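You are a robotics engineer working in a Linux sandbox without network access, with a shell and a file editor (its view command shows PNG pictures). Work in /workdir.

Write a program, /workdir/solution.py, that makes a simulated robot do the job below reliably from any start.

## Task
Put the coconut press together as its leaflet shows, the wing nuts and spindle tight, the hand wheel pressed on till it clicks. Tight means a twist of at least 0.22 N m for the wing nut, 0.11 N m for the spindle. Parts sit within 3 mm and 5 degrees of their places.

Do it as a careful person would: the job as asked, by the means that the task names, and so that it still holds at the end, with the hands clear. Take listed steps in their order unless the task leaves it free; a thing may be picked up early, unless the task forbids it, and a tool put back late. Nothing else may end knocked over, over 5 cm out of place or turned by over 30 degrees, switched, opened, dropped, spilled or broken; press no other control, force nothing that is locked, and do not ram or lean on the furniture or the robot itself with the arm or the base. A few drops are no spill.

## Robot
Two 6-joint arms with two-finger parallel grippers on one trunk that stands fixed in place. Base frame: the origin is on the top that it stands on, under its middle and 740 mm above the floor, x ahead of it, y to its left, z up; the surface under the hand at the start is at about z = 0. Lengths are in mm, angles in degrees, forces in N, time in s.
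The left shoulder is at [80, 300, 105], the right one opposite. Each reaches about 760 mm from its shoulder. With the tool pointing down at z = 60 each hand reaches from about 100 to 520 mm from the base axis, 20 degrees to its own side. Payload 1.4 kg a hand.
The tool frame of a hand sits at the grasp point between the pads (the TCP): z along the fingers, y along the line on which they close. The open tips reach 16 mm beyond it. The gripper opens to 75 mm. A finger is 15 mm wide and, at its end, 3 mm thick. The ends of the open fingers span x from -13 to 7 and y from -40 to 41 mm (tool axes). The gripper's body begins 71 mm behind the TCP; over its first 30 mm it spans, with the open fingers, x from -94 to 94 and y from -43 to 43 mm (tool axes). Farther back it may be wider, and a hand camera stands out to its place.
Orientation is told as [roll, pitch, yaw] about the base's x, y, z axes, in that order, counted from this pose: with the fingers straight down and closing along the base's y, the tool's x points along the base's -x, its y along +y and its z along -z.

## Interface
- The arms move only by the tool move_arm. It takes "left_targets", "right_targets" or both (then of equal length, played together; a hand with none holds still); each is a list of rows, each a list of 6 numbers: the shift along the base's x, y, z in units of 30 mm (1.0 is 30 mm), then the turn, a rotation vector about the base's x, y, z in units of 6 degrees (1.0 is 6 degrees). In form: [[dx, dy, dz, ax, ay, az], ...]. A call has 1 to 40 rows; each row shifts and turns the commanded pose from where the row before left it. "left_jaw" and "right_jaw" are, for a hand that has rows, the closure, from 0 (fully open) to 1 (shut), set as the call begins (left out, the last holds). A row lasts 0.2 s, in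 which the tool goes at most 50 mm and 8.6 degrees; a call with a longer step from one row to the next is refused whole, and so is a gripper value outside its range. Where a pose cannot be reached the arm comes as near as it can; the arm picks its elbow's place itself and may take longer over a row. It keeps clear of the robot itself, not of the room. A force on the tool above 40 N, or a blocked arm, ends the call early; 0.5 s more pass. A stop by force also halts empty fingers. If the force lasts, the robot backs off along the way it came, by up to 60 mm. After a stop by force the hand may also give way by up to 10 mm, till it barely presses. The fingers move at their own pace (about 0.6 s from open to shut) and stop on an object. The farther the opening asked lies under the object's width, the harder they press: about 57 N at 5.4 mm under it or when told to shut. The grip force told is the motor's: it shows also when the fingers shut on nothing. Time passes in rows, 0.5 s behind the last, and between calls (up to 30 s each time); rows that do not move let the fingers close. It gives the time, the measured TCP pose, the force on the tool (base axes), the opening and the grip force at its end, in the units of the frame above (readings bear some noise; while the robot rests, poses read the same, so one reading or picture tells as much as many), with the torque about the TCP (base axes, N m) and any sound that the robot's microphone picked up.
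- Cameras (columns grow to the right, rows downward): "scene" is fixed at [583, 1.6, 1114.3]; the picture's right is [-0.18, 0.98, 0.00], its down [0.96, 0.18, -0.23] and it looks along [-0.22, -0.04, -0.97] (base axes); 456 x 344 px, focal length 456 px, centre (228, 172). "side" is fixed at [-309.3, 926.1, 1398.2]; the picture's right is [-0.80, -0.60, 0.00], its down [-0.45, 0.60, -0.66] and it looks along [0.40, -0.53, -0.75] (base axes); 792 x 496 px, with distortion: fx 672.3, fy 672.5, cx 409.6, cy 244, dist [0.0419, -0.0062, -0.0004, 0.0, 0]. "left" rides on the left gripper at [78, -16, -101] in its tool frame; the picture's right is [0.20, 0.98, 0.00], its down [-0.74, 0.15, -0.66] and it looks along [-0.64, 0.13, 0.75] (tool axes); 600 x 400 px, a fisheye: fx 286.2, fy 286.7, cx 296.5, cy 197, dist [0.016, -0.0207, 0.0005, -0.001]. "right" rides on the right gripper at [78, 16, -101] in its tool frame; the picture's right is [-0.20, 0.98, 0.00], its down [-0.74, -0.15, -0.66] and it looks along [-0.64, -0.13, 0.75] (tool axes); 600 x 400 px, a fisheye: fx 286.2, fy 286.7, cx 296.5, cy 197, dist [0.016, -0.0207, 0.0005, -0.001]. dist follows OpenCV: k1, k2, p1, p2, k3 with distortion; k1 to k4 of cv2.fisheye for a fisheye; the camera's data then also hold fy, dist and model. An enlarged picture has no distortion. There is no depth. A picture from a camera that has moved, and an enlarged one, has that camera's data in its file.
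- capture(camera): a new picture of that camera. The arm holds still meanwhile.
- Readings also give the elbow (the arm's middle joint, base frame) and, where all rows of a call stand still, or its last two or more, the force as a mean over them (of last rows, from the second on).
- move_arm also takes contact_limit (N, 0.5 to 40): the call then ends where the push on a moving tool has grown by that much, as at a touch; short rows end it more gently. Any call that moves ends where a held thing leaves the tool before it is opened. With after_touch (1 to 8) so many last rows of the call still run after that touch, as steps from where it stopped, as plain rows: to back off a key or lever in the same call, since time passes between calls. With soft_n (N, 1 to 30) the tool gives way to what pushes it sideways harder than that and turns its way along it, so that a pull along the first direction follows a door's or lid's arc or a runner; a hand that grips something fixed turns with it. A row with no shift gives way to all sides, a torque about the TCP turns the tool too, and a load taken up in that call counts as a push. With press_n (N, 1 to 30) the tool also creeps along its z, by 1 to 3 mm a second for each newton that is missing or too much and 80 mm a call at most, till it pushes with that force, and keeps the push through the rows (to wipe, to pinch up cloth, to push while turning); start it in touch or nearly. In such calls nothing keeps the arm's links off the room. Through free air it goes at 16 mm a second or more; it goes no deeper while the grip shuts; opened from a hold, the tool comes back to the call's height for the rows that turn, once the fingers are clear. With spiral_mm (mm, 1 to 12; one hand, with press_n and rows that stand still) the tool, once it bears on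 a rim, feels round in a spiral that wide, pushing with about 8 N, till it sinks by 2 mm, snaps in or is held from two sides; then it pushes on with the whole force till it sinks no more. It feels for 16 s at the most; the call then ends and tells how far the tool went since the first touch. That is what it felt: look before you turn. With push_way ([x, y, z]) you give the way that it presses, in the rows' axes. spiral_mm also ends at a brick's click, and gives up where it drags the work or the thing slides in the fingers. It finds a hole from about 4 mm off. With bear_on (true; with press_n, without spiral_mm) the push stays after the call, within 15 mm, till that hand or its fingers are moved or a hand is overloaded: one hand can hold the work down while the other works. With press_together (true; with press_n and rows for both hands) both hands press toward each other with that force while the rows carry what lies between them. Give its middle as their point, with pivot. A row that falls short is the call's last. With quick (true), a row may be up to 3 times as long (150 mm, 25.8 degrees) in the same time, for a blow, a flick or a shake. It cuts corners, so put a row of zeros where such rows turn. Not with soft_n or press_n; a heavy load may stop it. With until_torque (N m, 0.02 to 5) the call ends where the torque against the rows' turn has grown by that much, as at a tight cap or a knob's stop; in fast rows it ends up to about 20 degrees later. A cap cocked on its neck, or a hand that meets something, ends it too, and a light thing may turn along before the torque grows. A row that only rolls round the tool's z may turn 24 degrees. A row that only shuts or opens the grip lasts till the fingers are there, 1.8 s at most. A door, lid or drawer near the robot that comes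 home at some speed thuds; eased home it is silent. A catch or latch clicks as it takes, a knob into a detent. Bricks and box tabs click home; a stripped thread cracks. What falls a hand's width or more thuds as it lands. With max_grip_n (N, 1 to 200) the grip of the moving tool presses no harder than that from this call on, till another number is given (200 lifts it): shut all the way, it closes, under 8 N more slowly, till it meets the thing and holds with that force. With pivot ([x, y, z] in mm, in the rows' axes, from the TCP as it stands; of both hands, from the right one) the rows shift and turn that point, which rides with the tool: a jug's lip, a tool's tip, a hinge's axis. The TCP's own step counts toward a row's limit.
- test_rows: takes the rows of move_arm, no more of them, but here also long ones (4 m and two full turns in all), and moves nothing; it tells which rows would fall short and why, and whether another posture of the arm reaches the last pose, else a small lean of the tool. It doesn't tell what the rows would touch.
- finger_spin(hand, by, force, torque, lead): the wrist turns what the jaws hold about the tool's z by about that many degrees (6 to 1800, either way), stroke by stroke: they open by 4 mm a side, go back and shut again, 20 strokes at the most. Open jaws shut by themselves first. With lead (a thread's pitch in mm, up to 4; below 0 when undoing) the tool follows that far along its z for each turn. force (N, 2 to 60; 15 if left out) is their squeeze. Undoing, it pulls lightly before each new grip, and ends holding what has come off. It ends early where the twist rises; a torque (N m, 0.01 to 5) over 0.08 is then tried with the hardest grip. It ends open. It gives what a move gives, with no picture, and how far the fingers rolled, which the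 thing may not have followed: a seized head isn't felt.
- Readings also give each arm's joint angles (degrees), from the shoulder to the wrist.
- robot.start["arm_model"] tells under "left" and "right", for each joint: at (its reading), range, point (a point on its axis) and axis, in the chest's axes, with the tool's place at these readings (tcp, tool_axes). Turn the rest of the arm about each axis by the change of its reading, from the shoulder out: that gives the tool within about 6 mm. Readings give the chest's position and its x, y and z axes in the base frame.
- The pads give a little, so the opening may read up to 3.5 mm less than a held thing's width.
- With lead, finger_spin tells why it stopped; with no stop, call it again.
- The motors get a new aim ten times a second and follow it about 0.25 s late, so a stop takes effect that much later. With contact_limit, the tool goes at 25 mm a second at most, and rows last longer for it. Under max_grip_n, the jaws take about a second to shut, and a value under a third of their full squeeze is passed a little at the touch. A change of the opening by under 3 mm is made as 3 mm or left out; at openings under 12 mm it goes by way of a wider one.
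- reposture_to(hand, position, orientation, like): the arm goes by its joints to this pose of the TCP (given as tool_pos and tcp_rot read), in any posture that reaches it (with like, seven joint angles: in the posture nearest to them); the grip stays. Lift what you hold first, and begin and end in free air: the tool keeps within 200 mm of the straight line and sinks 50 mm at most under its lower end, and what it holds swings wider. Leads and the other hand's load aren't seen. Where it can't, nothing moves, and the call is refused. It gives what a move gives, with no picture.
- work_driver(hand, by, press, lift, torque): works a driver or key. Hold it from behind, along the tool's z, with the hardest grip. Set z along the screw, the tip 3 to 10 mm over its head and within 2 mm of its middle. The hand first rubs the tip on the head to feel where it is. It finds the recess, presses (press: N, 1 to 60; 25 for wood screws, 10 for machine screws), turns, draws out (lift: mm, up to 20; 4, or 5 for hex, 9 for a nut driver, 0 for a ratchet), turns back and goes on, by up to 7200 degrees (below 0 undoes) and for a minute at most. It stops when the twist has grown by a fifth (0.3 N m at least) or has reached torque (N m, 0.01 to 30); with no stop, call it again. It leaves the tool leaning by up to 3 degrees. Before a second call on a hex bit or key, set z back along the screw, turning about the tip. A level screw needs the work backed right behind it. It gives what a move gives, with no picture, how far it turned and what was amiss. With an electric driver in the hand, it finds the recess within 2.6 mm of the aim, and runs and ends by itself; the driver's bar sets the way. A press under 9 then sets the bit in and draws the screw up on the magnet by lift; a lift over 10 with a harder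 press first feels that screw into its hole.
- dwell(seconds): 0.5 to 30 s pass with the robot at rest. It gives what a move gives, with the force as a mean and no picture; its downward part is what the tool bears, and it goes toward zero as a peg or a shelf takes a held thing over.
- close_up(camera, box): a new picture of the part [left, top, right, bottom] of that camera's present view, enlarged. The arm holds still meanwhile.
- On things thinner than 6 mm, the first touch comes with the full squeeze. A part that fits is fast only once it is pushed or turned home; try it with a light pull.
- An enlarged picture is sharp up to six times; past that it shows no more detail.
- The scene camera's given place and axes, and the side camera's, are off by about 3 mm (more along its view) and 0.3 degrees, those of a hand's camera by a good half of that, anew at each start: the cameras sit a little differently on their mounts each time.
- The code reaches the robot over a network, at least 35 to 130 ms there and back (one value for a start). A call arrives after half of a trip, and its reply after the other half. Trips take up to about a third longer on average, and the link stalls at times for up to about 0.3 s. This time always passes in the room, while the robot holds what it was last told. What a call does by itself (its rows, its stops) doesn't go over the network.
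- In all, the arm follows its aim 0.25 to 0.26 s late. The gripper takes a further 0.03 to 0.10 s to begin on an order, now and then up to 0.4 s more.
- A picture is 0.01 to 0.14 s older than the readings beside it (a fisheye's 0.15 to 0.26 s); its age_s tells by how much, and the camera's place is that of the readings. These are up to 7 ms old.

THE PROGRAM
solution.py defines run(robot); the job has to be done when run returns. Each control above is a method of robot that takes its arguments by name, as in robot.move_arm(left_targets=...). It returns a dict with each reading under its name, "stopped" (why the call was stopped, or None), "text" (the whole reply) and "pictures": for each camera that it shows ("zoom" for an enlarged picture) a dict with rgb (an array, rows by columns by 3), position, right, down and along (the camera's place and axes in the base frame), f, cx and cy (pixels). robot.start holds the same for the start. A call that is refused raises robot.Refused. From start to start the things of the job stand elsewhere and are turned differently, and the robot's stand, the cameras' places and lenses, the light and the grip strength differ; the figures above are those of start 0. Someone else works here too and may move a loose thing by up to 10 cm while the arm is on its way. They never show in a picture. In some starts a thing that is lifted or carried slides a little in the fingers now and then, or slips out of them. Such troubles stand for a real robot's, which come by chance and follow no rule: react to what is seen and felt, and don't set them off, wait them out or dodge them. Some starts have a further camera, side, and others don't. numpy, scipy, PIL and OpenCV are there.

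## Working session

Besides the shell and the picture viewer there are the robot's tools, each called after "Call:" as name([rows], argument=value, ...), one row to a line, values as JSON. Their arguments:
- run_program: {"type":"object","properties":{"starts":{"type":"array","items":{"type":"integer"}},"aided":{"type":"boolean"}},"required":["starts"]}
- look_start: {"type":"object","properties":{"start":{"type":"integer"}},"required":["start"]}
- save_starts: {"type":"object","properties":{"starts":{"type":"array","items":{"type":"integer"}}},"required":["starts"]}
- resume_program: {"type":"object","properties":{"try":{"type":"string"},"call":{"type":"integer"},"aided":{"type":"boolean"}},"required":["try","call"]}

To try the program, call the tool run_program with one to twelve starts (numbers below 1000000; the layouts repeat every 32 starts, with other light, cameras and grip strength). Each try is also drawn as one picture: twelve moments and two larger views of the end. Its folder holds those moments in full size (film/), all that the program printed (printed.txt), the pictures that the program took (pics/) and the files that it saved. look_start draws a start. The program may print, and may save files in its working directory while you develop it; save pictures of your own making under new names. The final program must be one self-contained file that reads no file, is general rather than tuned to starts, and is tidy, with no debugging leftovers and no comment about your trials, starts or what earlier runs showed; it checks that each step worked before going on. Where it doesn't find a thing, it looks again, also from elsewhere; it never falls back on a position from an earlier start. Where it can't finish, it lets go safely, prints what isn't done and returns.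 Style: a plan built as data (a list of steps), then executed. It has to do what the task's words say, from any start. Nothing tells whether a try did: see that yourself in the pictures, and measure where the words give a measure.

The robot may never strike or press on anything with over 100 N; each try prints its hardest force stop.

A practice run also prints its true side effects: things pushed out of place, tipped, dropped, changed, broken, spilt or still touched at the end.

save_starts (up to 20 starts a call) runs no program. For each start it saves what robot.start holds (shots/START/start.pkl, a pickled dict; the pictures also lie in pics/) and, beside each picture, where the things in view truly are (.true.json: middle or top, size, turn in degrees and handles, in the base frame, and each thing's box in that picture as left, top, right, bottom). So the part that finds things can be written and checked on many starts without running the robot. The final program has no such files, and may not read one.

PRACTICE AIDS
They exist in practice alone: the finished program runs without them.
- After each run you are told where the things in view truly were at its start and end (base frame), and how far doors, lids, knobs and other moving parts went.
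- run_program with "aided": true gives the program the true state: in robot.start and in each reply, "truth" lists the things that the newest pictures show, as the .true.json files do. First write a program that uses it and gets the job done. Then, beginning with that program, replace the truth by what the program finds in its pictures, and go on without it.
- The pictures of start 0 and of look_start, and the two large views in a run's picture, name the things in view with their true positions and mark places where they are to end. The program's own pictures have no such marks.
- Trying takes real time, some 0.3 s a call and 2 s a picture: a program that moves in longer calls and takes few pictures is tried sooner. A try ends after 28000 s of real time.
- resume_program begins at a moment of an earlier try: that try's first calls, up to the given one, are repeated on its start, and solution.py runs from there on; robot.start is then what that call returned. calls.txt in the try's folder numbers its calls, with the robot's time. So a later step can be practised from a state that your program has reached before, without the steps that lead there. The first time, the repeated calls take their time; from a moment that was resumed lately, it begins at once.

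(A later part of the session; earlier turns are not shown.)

Call:
run_program(starts=[56,57,58,59,60,61,62,63,64,65,66,67], aided=true)

```text
start 56: the program ran to its end; ended at 487 s after 465 calls; force stops 0; side effects: none; picture: runs/031_start56/film.png
truly, at the start (base frame, mm): press stand middle [397.0, -106.0, 91.0], turned -103.0 degrees; drip pan middle [339.0, 122.0, 10.0], turned -88.0 degrees; sieve disc middle [327.0, 274.0, 11.0], turned 67.0 degrees; pulp bag middle [455.0, 293.0, 33.0], turned -72.0 degrees; press cylinder middle [579.0, 237.0, 44.0], turned 83.0 degrees; piston middle [194.0, -197.0, 23.0], turned -103.0 degrees; crossbar middle [592.0, -467.0, 11.0], turned 6.0 degrees; enamel beaker middle [432.0, -294.0, 19.0], turned 141.0 degrees; wing nut middle [147.0, -316.0, 12.0], turned -107.0 degrees; wing nut middle [479.0, -383.0, 12.0], turned 5.0 degrees; spindle middle [626.0, -358.0, 12.0], turned -81.0 degrees; hand wheel middle [392.0, -480.0, 13.0], turned -176.0 degrees; cross divider middle [340.0, 416.0, 35.0], turned 0.0 degrees; locking peg middle [510.0, 425.0, 46.0], turned 90.0 degrees; end wall middle [340.0, 458.0, 35.0], turned 0.0 degrees; spindle block middle [310.0, -410.0, 14.0], turned 90.0 degrees
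truly, at the end (base frame, mm): press stand middle [397.0, -106.0, 91.0], turned -103.0 degrees; drip pan middle [408.0, -110.0, 62.0], turned -103.0 degrees; sieve disc middle [424.0, -114.0, 67.0], turned 24.0 degrees; pulp bag middle [424.0, -115.0, 94.0], turned -119.0 degrees; press cylinder middle [423.0, -113.0, 100.0], turned 98.0 degrees; piston middle [423.0, -113.0, 130.0], turned -43.0 degrees; crossbar middle [423.0, -112.0, 167.0], turned 77.0 degrees; enamel beaker middle [323.0, -88.0, 27.0], turned 142.0 degrees; wing nut middle [147.0, -316.0, 12.0], turned -107.0 degrees; wing nut middle [479.0, -383.0, 12.0], turned 5.0 degrees; spindle middle [626.0, -358.0, 12.0], turned -82.0 degrees; hand wheel middle [392.0, -480.0, 13.0], turned -176.0 degrees; cross divider middle [340.0, 542.0, 35.0], turned 0.0 degrees; cross divider middle [340.0, 500.0, 35.0], turned 0.0 degrees; end wall middle [340.0, 584.0, 35.0], turned 0.0 degrees; end wall middle [340.0, 458.0, 35.0], turned 0.0 degrees
truly, parts that move: floor fan vanes turns from 0 (shut) to 180 (open) degrees: 0 at the start, 0 to 0 on the way, 0 at the end
first nut: no grip takes the first nut to its seat
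first nut: no grip takes the first nut to its seat
first nut: no grip takes the first nut to its seat
first nut: no grip takes the first nut to its seat
first nut: no grip takes the first nut to its seat
first nut: no grip takes the first nut to its seat
first nut: no grip takes the first nut to its seat
NOT DONE first nut
{'capture': (55, 54), 'close_up': (246, 220), 'move_arm': (157, 305), 'test_rows': (7, 1)} real 756 cpu 84 sim 487.1

start 57: the program ran to its end; ended at 1538 s after 979 calls; force stops 0; side effects: none; picture: runs/031_start57/film.png
truly, at the start (base frame, mm): press stand middle [268.0, 86.0, 91.0], turned -178.0 degrees; drip pan middle [242.0, 286.0, 10.0], turned -89.0 degrees; sieve disc middle [299.0, 470.0, 11.0], turned 17.0 degrees; pulp bag middle [561.0, 457.0, 33.0], turned -14.0 degrees; press cylinder middle [418.0, 325.0, 44.0], turned -92.0 degrees; piston middle [245.0, -108.0, 23.0], turned -94.0 degrees; crossbar middle [430.0, -148.0, 11.0], turned 92.0 degrees; enamel beaker middle [351.0, -191.0, 19.0], turned 55.0 degrees; wing nut middle [95.0, -42.0, 12.0], turned -168.0 degrees; wing nut middle [503.0, -329.0, 12.0], turned 3.0 degrees; spindle middle [611.0, -158.0, 12.0], turned -68.0 degrees; hand wheel middle [384.0, -333.0, 13.0], turned 70.0 degrees; spindle block middle [260.0, -210.0, 14.0], turned 90.0 degrees; press leaflet middle [594.0, 125.0, 133.0], turned -90.0 degrees; locking peg middle [460.0, 625.0, 46.0], turned 90.0 degrees; cross divider middle [290.0, 616.0, 35.0], turned 0.0 degrees
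truly, at the end (base frame, mm): press stand middle [268.0, 86.0, 91.0], turned -178.0 degrees; drip pan middle [269.0, 74.0, 62.0], turned -178.0 degrees; sieve disc middle [270.0, 59.0, 67.0], turned -71.0 degrees; pulp bag middle [270.0, 59.0, 94.0], turned -101.0 degrees; press cylinder middle [269.0, 59.0, 100.0], turned -91.0 degrees; piston middle [269.0, 59.0, 130.0], turned -169.0 degrees; crossbar middle [269.0, 59.0, 167.0], turned -179.0 degrees; enamel beaker middle [266.0, 163.0, 27.0], turned 147.0 degrees; wing nut middle [179.0, 57.0, 180.0], turned 123.0 degrees; wing nut middle [359.0, 62.0, 180.0], turned 74.0 degrees; spindle middle [269.0, 59.0, 193.0], turned -150.0 degrees; hand wheel middle [269.0, 59.0, 233.0], turned 174.0 degrees; floor fan vanes middle [218.0, -632.0, 250.0], turned to 0.0 degrees (shut 0.0, open 180.0); spindle block middle [260.0, -210.0, 14.0], turned 90.0 degrees; cross divider middle [290.0, 616.0, 35.0], turned 0.0 degrees; end wall middle [290.0, 658.0, 35.0], turned 0.0 degrees
truly, parts that move: floor fan vanes turns from 0 (shut) to 180 (open) degrees: 0 at the start, 0 to 0 on the way, 0 at the end
spindle: no grip takes the spindle to its seat
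{'capture': (65, 61), 'close_up': (423, 381), 'move_arm': (478, 1797), 'test_rows': (13, 3)} real 2407 cpu 106 sim 1538.3

start 58: the program ran to its end; ended at 1699 s after 1100 calls; force stops 0; side effects: none; picture: runs/031_start58/film.png
truly, at the start (base frame, mm): press stand middle [277.0, -12.0, 91.0], turned -89.0 degrees; drip pan middle [220.0, 201.0, 10.0], turned -78.0 degrees; sieve disc middle [185.0, 362.0, 11.0], turned 163.0 degrees; pulp bag middle [544.0, 343.0, 33.0], turned 110.0 degrees; press cylinder middle [425.0, 203.0, 44.0], turned -70.0 degrees; piston middle [174.0, -206.0, 23.0], turned 79.0 degrees; crossbar middle [555.0, -325.0, 11.0], turned 85.0 degrees; enamel beaker middle [382.0, -237.0, 19.0], turned -55.0 degrees; wing nut middle [459.0, -261.0, 12.0], turned -106.0 degrees; wing nut middle [255.0, -228.0, 12.0], turned 95.0 degrees; spindle middle [387.0, -387.0, 12.0], turned -143.0 degrees; hand wheel middle [166.0, -383.0, 13.0], turned 164.0 degrees; spindle block middle [260.0, -310.0, 14.0], turned 90.0 degrees; locking peg middle [460.0, 525.0, 46.0], turned 90.0 degrees; cross divider middle [290.0, 516.0, 35.0], turned 0.0 degrees; locking peg middle [460.0, 575.0, 46.0], turned 90.0 degrees
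truly, at the end (base frame, mm): press stand middle [277.0, -12.0, 91.0], turned -89.0 degrees; drip pan middle [287.0, -11.0, 62.0], turned -89.0 degrees; sieve disc middle [303.0, -10.0, 67.0], turned 74.0 degrees; pulp bag middle [303.0, -11.0, 94.0], turned 14.0 degrees; press cylinder middle [304.0, -12.0, 100.0], turned -49.0 degrees; piston middle [304.0, -12.0, 130.0], turned 143.0 degrees; crossbar middle [304.0, -12.0, 167.0], turned 91.0 degrees; enamel beaker middle [201.0, -13.0, 27.0], turned -39.0 degrees; wing nut middle [303.0, 78.0, 180.0], turned -88.0 degrees; wing nut middle [305.0, -102.0, 180.0], turned 49.0 degrees; spindle middle [304.0, -12.0, 193.0], turned -104.0 degrees; hand wheel middle [304.0, -12.0, 233.0], turned -53.0 degrees; spindle block middle [260.0, -310.0, 14.0], turned 90.0 degrees; cross divider middle [290.0, 516.0, 35.0], turned 0.0 degrees; end wall middle [290.0, 558.0, 35.0], turned 0.0 degrees; cross divider middle [290.0, 600.0, 35.0], turned 0.0 degrees
cylinder: the arm was stopped: stopped in row 5 (left hand): the held thing left the tool; the commanded pose is now the measured one
cylinder: things are not as they were at the cylinder
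cylinder: things are not as they were at the cylinder
{'capture': (124, 111), 'close_up': (463, 386), 'move_arm': (501, 1909), 'test_rows': (12, 4)} real 2649 cpu 162 sim 1698.9

start 59: the program ran to its end; ended at 1943 s after 1300 calls; force stops 0; side effects: none; picture: runs/031_start59/film.png
truly, at the start (base frame, mm): press stand middle [413.0, -36.0, 91.0], turned -90.0 degrees; drip pan middle [317.0, 171.0, 10.0], turned -90.0 degrees; sieve disc middle [227.0, 320.0, 11.0], turned 157.0 degrees; pulp bag middle [385.0, 296.0, 33.0], turned -92.0 degrees; press cylinder middle [562.0, 283.0, 44.0], turned 15.0 degrees; piston middle [166.0, -130.0, 23.0], turned 14.0 degrees; crossbar middle [594.0, -368.0, 11.0], turned -4.0 degrees; enamel beaker middle [427.0, -237.0, 19.0], turned -168.0 degrees; wing nut middle [396.0, -412.0, 12.0], turned 99.0 degrees; wing nut middle [436.0, -332.0, 12.0], turned 124.0 degrees; spindle middle [199.0, -461.0, 12.0], turned -109.0 degrees; hand wheel middle [191.0, -250.0, 13.0], turned 38.0 degrees; spindle block middle [310.0, -360.0, 14.0], turned 90.0 degrees; cross divider middle [340.0, 466.0, 35.0], turned 0.0 degrees; locking peg middle [510.0, 475.0, 46.0], turned 90.0 degrees; end wall middle [340.0, 508.0, 35.0], turned 0.0 degrees
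truly, at the end (base frame, mm): press stand middle [413.0, -36.0, 91.0], turned -90.0 degrees; drip pan middle [425.0, -36.0, 62.0], turned -90.0 degrees; sieve disc middle [441.0, -36.0, 67.0], turned 157.0 degrees; pulp bag middle [441.0, -36.0, 94.0], turned -154.0 degrees; press cylinder middle [441.0, -36.0, 100.0], turned 43.0 degrees; piston middle [440.0, -35.0, 130.0], turned 44.0 degrees; crossbar middle [440.0, -35.0, 167.0], turned 90.0 degrees; enamel beaker middle [337.0, -36.0, 27.0], turned 72.0 degrees; wing nut middle [440.0, 54.0, 180.0], turned -135.0 degrees; wing nut middle [439.0, -126.0, 180.0], turned -151.0 degrees; spindle middle [440.0, -35.0, 193.0], turned -135.0 degrees; hand wheel middle [440.0, -35.0, 233.0], turned 121.0 degrees; cross divider middle [340.0, 550.0, 35.0], turned 0.0 degrees; end wall middle [340.0, 508.0, 35.0], turned 0.0 degrees; cross divider middle [340.0, 466.0, 35.0], turned 0.0 degrees; cross divider middle [340.0, 592.0, 35.0], turned 0.0 degrees
truly, parts that move: floor fan vanes turns from 0 (shut) to 180 (open) degrees: 0 at the start, 0 to 0 on the way, 0 at the end
piston: things are not as they were at the piston
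wheel: the hand cannot get to the wheel this way
wheel: the wheel does not sit right
{'capture': (73, 69), 'close_up': (466, 380), 'move_arm': (748, 2633), 'test_rows': (13, 2)} real 3308 cpu 127 sim 1942.7

start 60: the program ran to its end; ended at 1564 s after 968 calls; force stops 0; side effects: none; picture: runs/031_start60/film.png
truly, at the start (base frame, mm): press stand middle [246.0, -110.0, 91.0], turned -168.0 degrees; drip pan middle [158.0, 132.0, 10.0], turned -113.0 degrees; sieve disc middle [256.0, 290.0, 11.0], turned -172.0 degrees; pulp bag middle [397.0, 269.0, 33.0], turned -59.0 degrees; press cylinder middle [368.0, 116.0, 44.0], turned -113.0 degrees; piston middle [224.0, -310.0, 23.0], turned 98.0 degrees; crossbar middle [426.0, -432.0, 11.0], turned -88.0 degrees; enamel beaker middle [498.0, -341.0, 19.0], turned -77.0 degrees; wing nut middle [361.0, -292.0, 12.0], turned -14.0 degrees; wing nut middle [350.0, -435.0, 12.0], turned 115.0 degrees; spindle middle [27.0, -486.0, 12.0], turned 128.0 degrees; hand wheel middle [173.0, -510.0, 13.0], turned -46.0 degrees; locking peg middle [410.0, 425.0, 46.0], turned 90.0 degrees; locking peg middle [410.0, 475.0, 46.0], turned 90.0 degrees; cross divider middle [240.0, 416.0, 35.0], turned 0.0 degrees; peg holder middle [410.0, 500.0, 24.0], turned -90.0 degrees
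truly, at the end (base frame, mm): press stand middle [246.0, -110.0, 91.0], turned -168.0 degrees; drip pan middle [247.0, -121.0, 62.0], turned -168.0 degrees; sieve disc middle [250.0, -137.0, 67.0], turned 125.0 degrees; pulp bag middle [250.0, -137.0, 94.0], turned -123.0 degrees; press cylinder middle [252.0, -137.0, 100.0], turned -103.0 degrees; piston middle [252.0, -137.0, 130.0], turned 63.0 degrees; crossbar middle [251.0, -136.0, 167.0], turned 12.0 degrees; enamel beaker middle [230.0, -35.0, 27.0], turned -34.0 degrees; wing nut middle [163.0, -155.0, 180.0], turned 41.0 degrees; wing nut middle [340.0, -118.0, 180.0], turned -139.0 degrees; spindle middle [251.0, -136.0, 193.0], turned 132.0 degrees; hand wheel middle [251.0, -136.0, 233.0], turned 1.0 degrees; locking peg middle [410.0, 525.0, 46.0], turned 90.0 degrees; locking peg middle [410.0, 475.0, 46.0], turned 90.0 degrees; locking peg middle [410.0, 575.0, 46.0], turned 90.0 degrees; cross divider middle [240.0, 542.0, 35.0], turned 0.0 degrees
truly, parts that move: floor fan vanes turns from 0 (shut) to 180 (open) degrees: 0 at the start, 0 to 0 on the way, 0 at the end
sieve: things are not as they were at the sieve
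spindle: out of reach
{'capture': (71, 71), 'close_up': (417, 382), 'move_arm': (468, 1786), 'test_rows': (12, 3)} real 2446 cpu 118 sim 1564.4

start 61: the program ran to its end; ended at 1497 s after 946 calls; force stops 0; side effects: none; picture: runs/031_start61/film.png
truly, at the start (base frame, mm): press stand middle [347.0, -51.0, 91.0], turned -89.0 degrees; drip pan middle [201.0, 156.0, 10.0], turned -88.0 degrees; sieve disc middle [241.0, 329.0, 11.0], turned 0.0 degrees; pulp bag middle [412.0, 279.0, 33.0], turned -152.0 degrees; press cylinder middle [413.0, 138.0, 44.0], turned -92.0 degrees; piston middle [254.0, -255.0, 23.0], turned -75.0 degrees; crossbar middle [543.0, -385.0, 11.0], turned -132.0 degrees; enamel beaker middle [374.0, -225.0, 19.0], turned 106.0 degrees; wing nut middle [410.0, -322.0, 12.0], turned 159.0 degrees; wing nut middle [407.0, -387.0, 12.0], turned -155.0 degrees; spindle middle [165.0, -126.0, 12.0], turned 41.0 degrees; hand wheel middle [286.0, -451.0, 13.0], turned -37.0 degrees; spindle block middle [260.0, -360.0, 14.0], turned 90.0 degrees; locking peg middle [460.0, 475.0, 46.0], turned 90.0 degrees; cross divider middle [290.0, 466.0, 35.0], turned 0.0 degrees; locking peg middle [460.0, 525.0, 46.0], turned 90.0 degrees
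truly, at the end (base frame, mm): press stand middle [347.0, -51.0, 91.0], turned -89.0 degrees; drip pan middle [358.0, -52.0, 62.0], turned -89.0 degrees; sieve disc middle [373.0, -52.0, 67.0], turned -118.0 degrees; pulp bag middle [373.0, -52.0, 94.0], turned 133.0 degrees; press cylinder middle [374.0, -51.0, 100.0], turned -78.0 degrees; piston middle [373.0, -52.0, 130.0], turned -122.0 degrees; crossbar middle [373.0, -51.0, 167.0], turned -89.0 degrees; enamel beaker middle [270.0, -54.0, 27.0], turned 92.0 degrees; wing nut middle [375.0, -141.0, 180.0], turned -149.0 degrees; wing nut middle [371.0, 39.0, 180.0], turned -164.0 degrees; spindle middle [373.0, -51.0, 193.0], turned 166.0 degrees; hand wheel middle [373.0, -51.0, 233.0], turned -5.0 degrees; cross divider middle [290.0, 550.0, 35.0], turned 0.0 degrees; end wall middle [290.0, 508.0, 35.0], turned 0.0 degrees; cross divider middle [290.0, 466.0, 35.0], turned 0.0 degrees; cross divider middle [290.0, 592.0, 35.0], turned 0.0 degrees
{'capture': (80, 81), 'close_up': (386, 353), 'move_arm': (469, 1751), 'test_rows': (11, 3)} real 2339 cpu 96 sim 1496.7

start 62: the program ran to its end; ended at 1242 s after 640 calls; force stops 0; side effects: none; picture: runs/031_start62/film.png
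truly, at the start (base frame, mm): press stand middle [359.0, 66.0, 91.0], turned -1.0 degrees; drip pan middle [336.0, 262.0, 10.0], turned -89.0 degrees; sieve disc middle [261.0, 443.0, 11.0], turned 165.0 degrees; pulp bag middle [429.0, 459.0, 33.0], turned 25.0 degrees; press cylinder middle [495.0, 270.0, 44.0], turned -90.0 degrees; piston middle [275.0, -165.0, 23.0], turned -94.0 degrees; crossbar middle [622.0, -248.0, 11.0], turned -59.0 degrees; enamel beaker middle [405.0, -163.0, 19.0], turned 7.0 degrees; wing nut middle [433.0, -257.0, 12.0], turned -7.0 degrees; wing nut middle [440.0, -355.0, 12.0], turned 150.0 degrees; spindle middle [195.0, -274.0, 12.0], turned 119.0 degrees; hand wheel middle [354.0, -353.0, 13.0], turned 126.0 degrees; spindle block middle [310.0, -260.0, 14.0], turned 90.0 degrees; cross divider middle [340.0, 566.0, 35.0], turned 0.0 degrees; locking peg middle [510.0, 575.0, 46.0], turned 90.0 degrees; press leaflet middle [647.0, 84.0, 133.0], turned -89.0 degrees
truly, at the end (base frame, mm): press stand middle [359.0, 66.0, 91.0], turned -1.0 degrees; drip pan middle [359.0, 77.0, 62.0], turned -1.0 degrees; sieve disc middle [357.0, 112.0, 77.0], turned 111.0 degrees; pulp bag middle [429.0, 459.0, 33.0], turned 25.0 degrees; press cylinder middle [495.0, 270.0, 44.0], turned -90.0 degrees; piston middle [275.0, -165.0, 23.0], turned -94.0 degrees; crossbar middle [622.0, -248.0, 11.0], turned -59.0 degrees; enamel beaker middle [358.0, -10.0, 27.0], turned 111.0 degrees; wing nut middle [433.0, -257.0, 12.0], turned -7.0 degrees; wing nut middle [440.0, -355.0, 12.0], turned 150.0 degrees; spindle middle [195.0, -274.0, 12.0], turned 119.0 degrees; hand wheel middle [354.0, -353.0, 13.0], turned 126.0 degrees; cross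 divider middle [340.0, 566.0, 35.0], turned 0.0 degrees; end wall middle [340.0, 608.0, 35.0], turned 0.0 degrees; cross divider middle [340.0, 650.0, 35.0], turned 0.0 degrees; cross divider middle [340.0, 692.0, 35.0], turned 0.0 degrees
truly, parts that move: floor fan vanes turns from 0 (shut) to 180 (open) degrees: 0 at the start, 0 to 0 on the way, 0 at the end
sieve: the arm was stopped: stopped in row 18 (left hand): the held thing left the tool; the commanded pose is now the measured one
sieve: the sieve is not in the hand as it was
sieve: the sieve is not on the table
sieve: the sieve is not on the table
sieve: the sieve is not on the table
sieve: the sieve is not on the table
sieve: things are not as they were at the sieve
NOT DONE sieve
{'capture': (272, 234), 'close_up': (114, 99), 'move_arm': (251, 631), 'test_rows': (3, 1)} real 1163 cpu 114 sim 1242.0

start 63: the program ran to its end; ended at 1493 s after 1001 calls; force stops 0; side effects: none; picture: runs/031_start63/film.png
truly, at the start (base frame, mm): press stand middle [327.0, 104.0, 91.0], turned -93.0 degrees; drip pan middle [265.0, 315.0, 10.0], turned -88.0 degrees; sieve disc middle [164.0, 469.0, 11.0], turned 38.0 degrees; pulp bag middle [362.0, 494.0, 33.0], turned -152.0 degrees; press cylinder middle [415.0, 293.0, 44.0], turned -88.0 degrees; piston middle [262.0, -110.0, 23.0], turned -79.0 degrees; crossbar middle [550.0, -207.0, 11.0], turned 14.0 degrees; enamel beaker middle [115.0, -92.0, 19.0], turned -82.0 degrees; wing nut middle [156.0, -185.0, 12.0], turned -178.0 degrees; wing nut middle [465.0, -320.0, 12.0], turned -27.0 degrees; spindle middle [362.0, -266.0, 12.0], turned -63.0 degrees; hand wheel middle [424.0, -112.0, 13.0], turned 154.0 degrees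; spindle block middle [260.0, -210.0, 14.0], turned 90.0 degrees; press leaflet middle [594.0, 125.0, 133.0], turned -90.0 degrees; locking peg middle [460.0, 625.0, 46.0], turned 90.0 degrees; cross divider middle [290.0, 616.0, 35.0], turned 0.0 degrees
truly, at the end (base frame, mm): press stand middle [327.0, 104.0, 91.0], turned -93.0 degrees; drip pan middle [338.0, 104.0, 62.0], turned -94.0 degrees; sieve disc middle [354.0, 103.0, 67.0], turned -41.0 degrees; pulp bag middle [354.0, 103.0, 94.0], turned 143.0 degrees; press cylinder middle [353.0, 103.0, 100.0], turned -76.0 degrees; piston middle [353.0, 102.0, 130.0], turned -135.0 degrees; crossbar middle [354.0, 102.0, 167.0], turned 86.0 degrees; enamel beaker middle [250.0, 109.0, 27.0], turned 81.0 degrees; wing nut middle [358.0, 193.0, 180.0], turned -19.0 degrees; wing nut middle [348.0, 13.0, 180.0], turned 58.0 degrees; spindle middle [354.0, 102.0, 193.0], turned -111.0 degrees; hand wheel middle [354.0, 102.0, 233.0], turned 145.0 degrees; cross divider middle [290.0, 616.0, 35.0], turned 0.0 degrees; end wall middle [290.0, 658.0, 35.0], turned 0.0 degrees; floor fan vanes middle [218.0, -632.0, 250.0], turned to 0.0 degrees (shut 0.0, open 180.0); locking peg middle [460.0, 625.0, 46.0], turned 90.0 degrees
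truly, parts that move: floor fan vanes turns from 0 (shut) to 180 (open) degrees: 0 at the start, 0 to 0 on the way, 0 at the end
{'capture': (83, 75), 'close_up': (441, 342), 'move_arm': (463, 1766), 'test_rows': (14, 3)} real 2397 cpu 129 sim 1492.8

start 64: the program ran to its end; ended at 487 s after 476 calls; force stops 0; side effects: none; picture: runs/031_start64/film.png
truly, at the start (base frame, mm): press stand middle [360.0, -46.0, 91.0], turned -88.0 degrees; drip pan middle [319.0, 173.0, 10.0], turned -87.0 degrees; sieve disc middle [278.0, 321.0, 11.0], turned 144.0 degrees; pulp bag middle [545.0, 313.0, 33.0], turned -112.0 degrees; press cylinder middle [477.0, 151.0, 44.0], turned -4.0 degrees; piston middle [401.0, -257.0, 23.0], turned -3.0 degrees; crossbar middle [514.0, -261.0, 11.0], turned -85.0 degrees; enamel beaker middle [322.0, -446.0, 19.0], turned 90.0 degrees; wing nut middle [418.0, -414.0, 12.0], turned -105.0 degrees; wing nut middle [588.0, -306.0, 12.0], turned -75.0 degrees; spindle middle [185.0, -444.0, 12.0], turned -134.0 degrees; hand wheel middle [173.0, -358.0, 13.0], turned -73.0 degrees; spindle block middle [310.0, -360.0, 14.0], turned 90.0 degrees; cross divider middle [340.0, 466.0, 35.0], turned 0.0 degrees; locking peg middle [510.0, 475.0, 46.0], turned 90.0 degrees; end wall middle [340.0, 508.0, 35.0], turned 0.0 degrees
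truly, at the end (base frame, mm): press stand middle [360.0, -46.0, 91.0], turned -88.0 degrees; drip pan middle [370.0, -46.0, 62.0], turned -88.0 degrees; sieve disc middle [387.0, -46.0, 67.0], turned 101.0 degrees; pulp bag middle [386.0, -46.0, 94.0], turned -154.0 degrees; press cylinder middle [386.0, -45.0, 100.0], turned -7.0 degrees; piston middle [386.0, -46.0, 130.0], turned 7.0 degrees; crossbar middle [386.0, -45.0, 167.0], turned -88.0 degrees; enamel beaker middle [283.0, -49.0, 27.0], turned 93.0 degrees; wing nut middle [418.0, -414.0, 12.0], turned -105.0 degrees; wing nut middle [588.0, -306.0, 12.0], turned -75.0 degrees; spindle middle [185.0, -444.0, 12.0], turned -134.0 degrees; hand wheel middle [173.0, -358.0, 13.0], turned -73.0 degrees; spindle block middle [310.0, -360.0, 14.0], turned 90.0 degrees; end wall middle [340.0, 508.0, 35.0], turned 0.0 degrees; cross divider middle [340.0, 550.0, 35.0], turned 0.0 degrees; cross divider middle [340.0, 466.0, 35.0], turned 0.0 degrees
truly, parts that move: floor fan vanes turns from 0 (shut) to 180 (open) degrees: 0 at the start, 0 to 0 on the way, 0 at the end
first nut: no grip takes the first nut to its seat
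first nut: no grip takes the first nut to its seat
first nut: no grip takes the first nut to its seat
first nut: no grip takes the first nut to its seat
first nut: no grip takes the first nut to its seat
first nut: no grip takes the first nut to its seat
first nut: no grip takes the first nut to its seat
NOT DONE first nut
{'capture': (67, 68), 'close_up': (245, 234), 'move_arm': (157, 306), 'test_rows': (7, 2)} real 784 cpu 85 sim 487.1

start 65: the program ran to its end; ended at 1628 s after 1083 calls; force stops 0; side effects: none; picture: runs/031_start65/film.png
truly, at the start (base frame, mm): press stand middle [359.0, -235.0, 91.0], turned 1.0 degrees; drip pan middle [176.0, 46.0, 10.0], turned -80.0 degrees; sieve disc middle [378.0, 128.0, 11.0], turned 137.0 degrees; pulp bag middle [531.0, 163.0, 33.0], turned -134.0 degrees; press cylinder middle [353.0, -39.0, 44.0], turned -82.0 degrees; piston middle [368.0, -446.0, 23.0], turned 14.0 degrees; crossbar middle [575.0, -543.0, 11.0], turned -58.0 degrees; enamel beaker middle [64.0, -440.0, 19.0], turned -15.0 degrees; wing nut middle [141.0, -329.0, 12.0], turned -13.0 degrees; wing nut middle [294.0, -581.0, 12.0], turned 90.0 degrees; spindle middle [426.0, -588.0, 12.0], turned -89.0 degrees; hand wheel middle [177.0, -591.0, 13.0], turned 21.0 degrees; locking peg middle [460.0, 325.0, 46.0], turned 90.0 degrees; locking peg middle [460.0, 375.0, 46.0], turned 90.0 degrees; cross divider middle [290.0, 316.0, 35.0], turned 0.0 degrees; end wall middle [290.0, 358.0, 35.0], turned 0.0 degrees
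truly, at the end (base frame, mm): press stand middle [359.0, -235.0, 91.0], turned 1.0 degrees; drip pan middle [360.0, -224.0, 62.0], turned 1.0 degrees; sieve disc middle [360.0, -208.0, 67.0], turned 167.0 degrees; pulp bag middle [360.0, -207.0, 94.0], turned 165.0 degrees; press cylinder middle [359.0, -208.0, 100.0], turned -62.0 degrees; piston middle [359.0, -208.0, 130.0], turned 40.0 degrees; crossbar middle [359.0, -208.0, 167.0], turned 0.0 degrees; enamel beaker middle [360.0, -312.0, 27.0], turned -13.0 degrees; wing nut middle [449.0, -207.0, 180.0], turned 2.0 degrees; wing nut middle [269.0, -209.0, 180.0], turned -150.0 degrees; spindle middle [359.0, -208.0, 193.0], turned 166.0 degrees; hand wheel middle [359.0, -208.0, 233.0], turned 56.0 degrees; end wall middle [290.0, 484.0, 35.0], turned 0.0 degrees; press leaflet middle [594.0, -175.0, 133.0], turned -90.0 degrees; cross divider middle [290.0, 442.0, 35.0], turned 0.0 degrees; cross divider middle [290.0, 400.0, 35.0], turned 0.0 degrees
truly, parts that move: floor fan vanes turns from 0 (shut) to 180 (open) degrees: 0 at the start, 0 to 0 on the way, 0 at the end
{'capture': (100, 92), 'close_up': (479, 397), 'move_arm': (491, 1864), 'test_rows': (13, 3)} real 2547 cpu 125 sim 1627.9

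start 66: the program ran to its end; ended at 2097 s after 1313 calls; force stops 0; side effects: none; picture: runs/031_start66/film.png
truly, at the start (base frame, mm): press stand middle [321.0, -2.0, 91.0], turned -97.0 degrees; drip pan middle [283.0, 217.0, 10.0], turned -85.0 degrees; sieve disc middle [210.0, 365.0, 11.0], turned 25.0 degrees; pulp bag middle [501.0, 335.0, 33.0], turned -75.0 degrees; press cylinder middle [445.0, 220.0, 44.0], turned -90.0 degrees; piston middle [267.0, -194.0, 23.0], turned -82.0 degrees; crossbar middle [518.0, -241.0, 11.0], turned -6.0 degrees; enamel beaker middle [510.0, -344.0, 19.0], turned 170.0 degrees; wing nut middle [383.0, -174.0, 12.0], turned 116.0 degrees; wing nut middle [171.0, -209.0, 12.0], turned -57.0 degrees; spindle middle [302.0, -449.0, 12.0], turned 163.0 degrees; hand wheel middle [427.0, -328.0, 13.0], turned -38.0 degrees; spindle block middle [260.0, -310.0, 14.0], turned 90.0 degrees; locking peg middle [460.0, 525.0, 46.0], turned 90.0 degrees; cross divider middle [290.0, 516.0, 35.0], turned 0.0 degrees; locking peg middle [460.0, 575.0, 46.0], turned 90.0 degrees
truly, at the end (base frame, mm): press stand middle [321.0, -2.0, 91.0], turned -97.0 degrees; drip pan middle [332.0, -4.0, 62.0], turned -97.0 degrees; press cylinder middle [348.0, -6.0, 100.0], turned -82.0 degrees; piston middle [347.0, -6.0, 130.0], turned -61.0 degrees; crossbar middle [347.0, -5.0, 167.0], turned 83.0 degrees; enamel beaker middle [244.0, 6.0, 27.0], turned 163.0 degrees; wing nut middle [357.0, 84.0, 180.0], turned 81.0 degrees; wing nut middle [337.0, -95.0, 180.0], turned -37.0 degrees; spindle middle [302.0, -449.0, 12.0], turned 163.0 degrees; hand wheel middle [427.0, -328.0, 13.0], turned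 -38.0 degrees; spindle block middle [260.0, -310.0, 14.0], turned 90.0 degrees
truly, parts that move: floor fan vanes turns from 0 (shut) to 180 (open) degrees: 0 at the start, 0 to 0 on the way, 0 at the end
Traceback (most recent call last):
  File "solution.py", line 2451, in run
    checkpoint(w, rb, step.part); ok = w.do(step); compare(w.world, [step.part, 'stand'])
                                       ~~~~^^^^^^
  File "solution.py", line 2345, in do
    self.attempt(step)
    ~~~~~~~~~~~~^^^^^^
  File "solution.py", line 2326, in attempt
    self.search()
    ~~~~~~~~~~~^^
  File "solution.py", line 1786, in search
    self.take_stock(20)
    ~~~~~~~~~~~~~~~^^^^
  File "solution.py", line 1778, in take_stock
    elif not (self.missing() and self.explore()):
                                 ~~~~~~~~~~~~^^
  File "solution.py", line 1754, in explore
    world.find(arm.camera, self.missing())
    ~~~~~~~~~~^^^^^^^^^^^^^^^^^^^^^^^^^^^^
  File "solution.py", line 1314, in find
    survey, fixed = self.survey(camera), camera in self.fixed
                    ~~~~~~~~~~~^^^^^^^^
  File "solution.py", line 1275, in survey
    return Survey(view or self.picture(camera), camera.pose(), self.shapes(),
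  File "solution.py", line 1140, in __init__
    top = view.sample(self.colours, uv[inside & (view.sample(self.open, uv) > 0)][::5])
  File "solution.py", line 482, in sample
    out = cv2.remap(image, uv, None, cv2.INTER_LINEAR, borderMode=cv2.BORDER_REPLICATE)
cv2.error: OpenCV(4.12.0) /io/opencv/modules/imgproc/src/imgwarp.cpp:1703: error: (-215:Assertion failed) !_map1.empty() in function 'remap'

{'capture': (246, 211), 'close_up': (549, 444), 'move_arm': (509, 1691), 'test_rows': (9, 1)} real 2745 cpu 319 sim 2096.8

start 67: the program ran to its end; ended at 1488 s after 939 calls; force stops 0; side effects: none; picture: runs/031_start67/film.png
truly, at the start (base frame, mm): press stand middle [387.0, -66.0, 91.0], turned -85.0 degrees; drip pan middle [166.0, 69.0, 10.0], turned 163.0 degrees; sieve disc middle [222.0, 350.0, 11.0], turned -30.0 degrees; pulp bag middle [395.0, 337.0, 33.0], turned -54.0 degrees; press cylinder middle [357.0, 173.0, 44.0], turned -65.0 degrees; piston middle [300.0, -255.0, 23.0], turned -90.0 degrees; crossbar middle [597.0, -394.0, 11.0], turned 96.0 degrees; enamel beaker middle [202.0, -433.0, 19.0], turned -97.0 degrees; wing nut middle [214.0, -297.0, 12.0], turned -11.0 degrees; wing nut middle [202.0, -142.0, 12.0], turned 10.0 degrees; spindle middle [475.0, -356.0, 12.0], turned -162.0 degrees; hand wheel middle [429.0, -239.0, 13.0], turned 113.0 degrees; spindle block middle [310.0, -360.0, 14.0], turned 90.0 degrees; cross divider middle [340.0, 466.0, 35.0], turned 0.0 degrees; locking peg middle [510.0, 475.0, 46.0], turned 90.0 degrees; end wall middle [340.0, 508.0, 35.0], turned 0.0 degrees
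truly, at the end (base frame, mm): press stand middle [387.0, -66.0, 91.0], turned -86.0 degrees; drip pan middle [404.0, -51.0, 62.0], turned -146.0 degrees; sieve disc middle [414.0, -64.0, 67.0], turned 169.0 degrees; pulp bag middle [414.0, -64.0, 94.0], turned -110.0 degrees; press cylinder middle [413.0, -64.0, 100.0], turned -5.0 degrees; piston middle [413.0, -64.0, 130.0], turned -71.0 degrees; crossbar middle [413.0, -63.0, 167.0], turned 95.0 degrees; enamel beaker middle [311.0, -71.0, 27.0], turned -3.0 degrees; wing nut middle [406.0, 26.0, 180.0], turned -131.0 degrees; wing nut middle [420.0, -153.0, 180.0], turned 20.0 degrees; spindle middle [413.0, -63.0, 193.0], turned -131.0 degrees; hand wheel middle [413.0, -63.0, 233.0], turned 49.0 degrees; end wall middle [340.0, 508.0, 35.0], turned 0.0 degrees; cross divider middle [340.0, 550.0, 35.0], turned 0.0 degrees; cross divider middle [340.0, 466.0, 35.0], turned 0.0 degrees; cross divider middle [340.0, 592.0, 35.0], turned 0.0 degrees
cylinder: things are not as they were at the cylinder
{'capture': (83, 79), 'close_up': (400, 364), 'move_arm': (444, 1700), 'test_rows': (12, 3)} real 2309 cpu 99 sim 1487.8
```

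```bash
cd /workdir && wc -l src/* && ls runs | tail -15
```

```text
    11 src/00_head.py
   214 src/10_geometry.py
   181 src/20_parts.py
   231 src/30_view.py
   101 src/40_belief.py
    44 src/45_hand.py
   318 src/50_arm.py
   344 src/60_world.py
   183 src/70_plan.py
   154 src/80_moves.py
   331 src/85_skills.py
   155 src/87_thread.py
    78 src/90_main.py
  2345 total
030_start53
030_start54
030_start55
031_start56
031_start57
031_start58
031_start59
031_start60
031_start61
031_start62
031_start63
031_start64
031_start65
031_start66
031_start67
```

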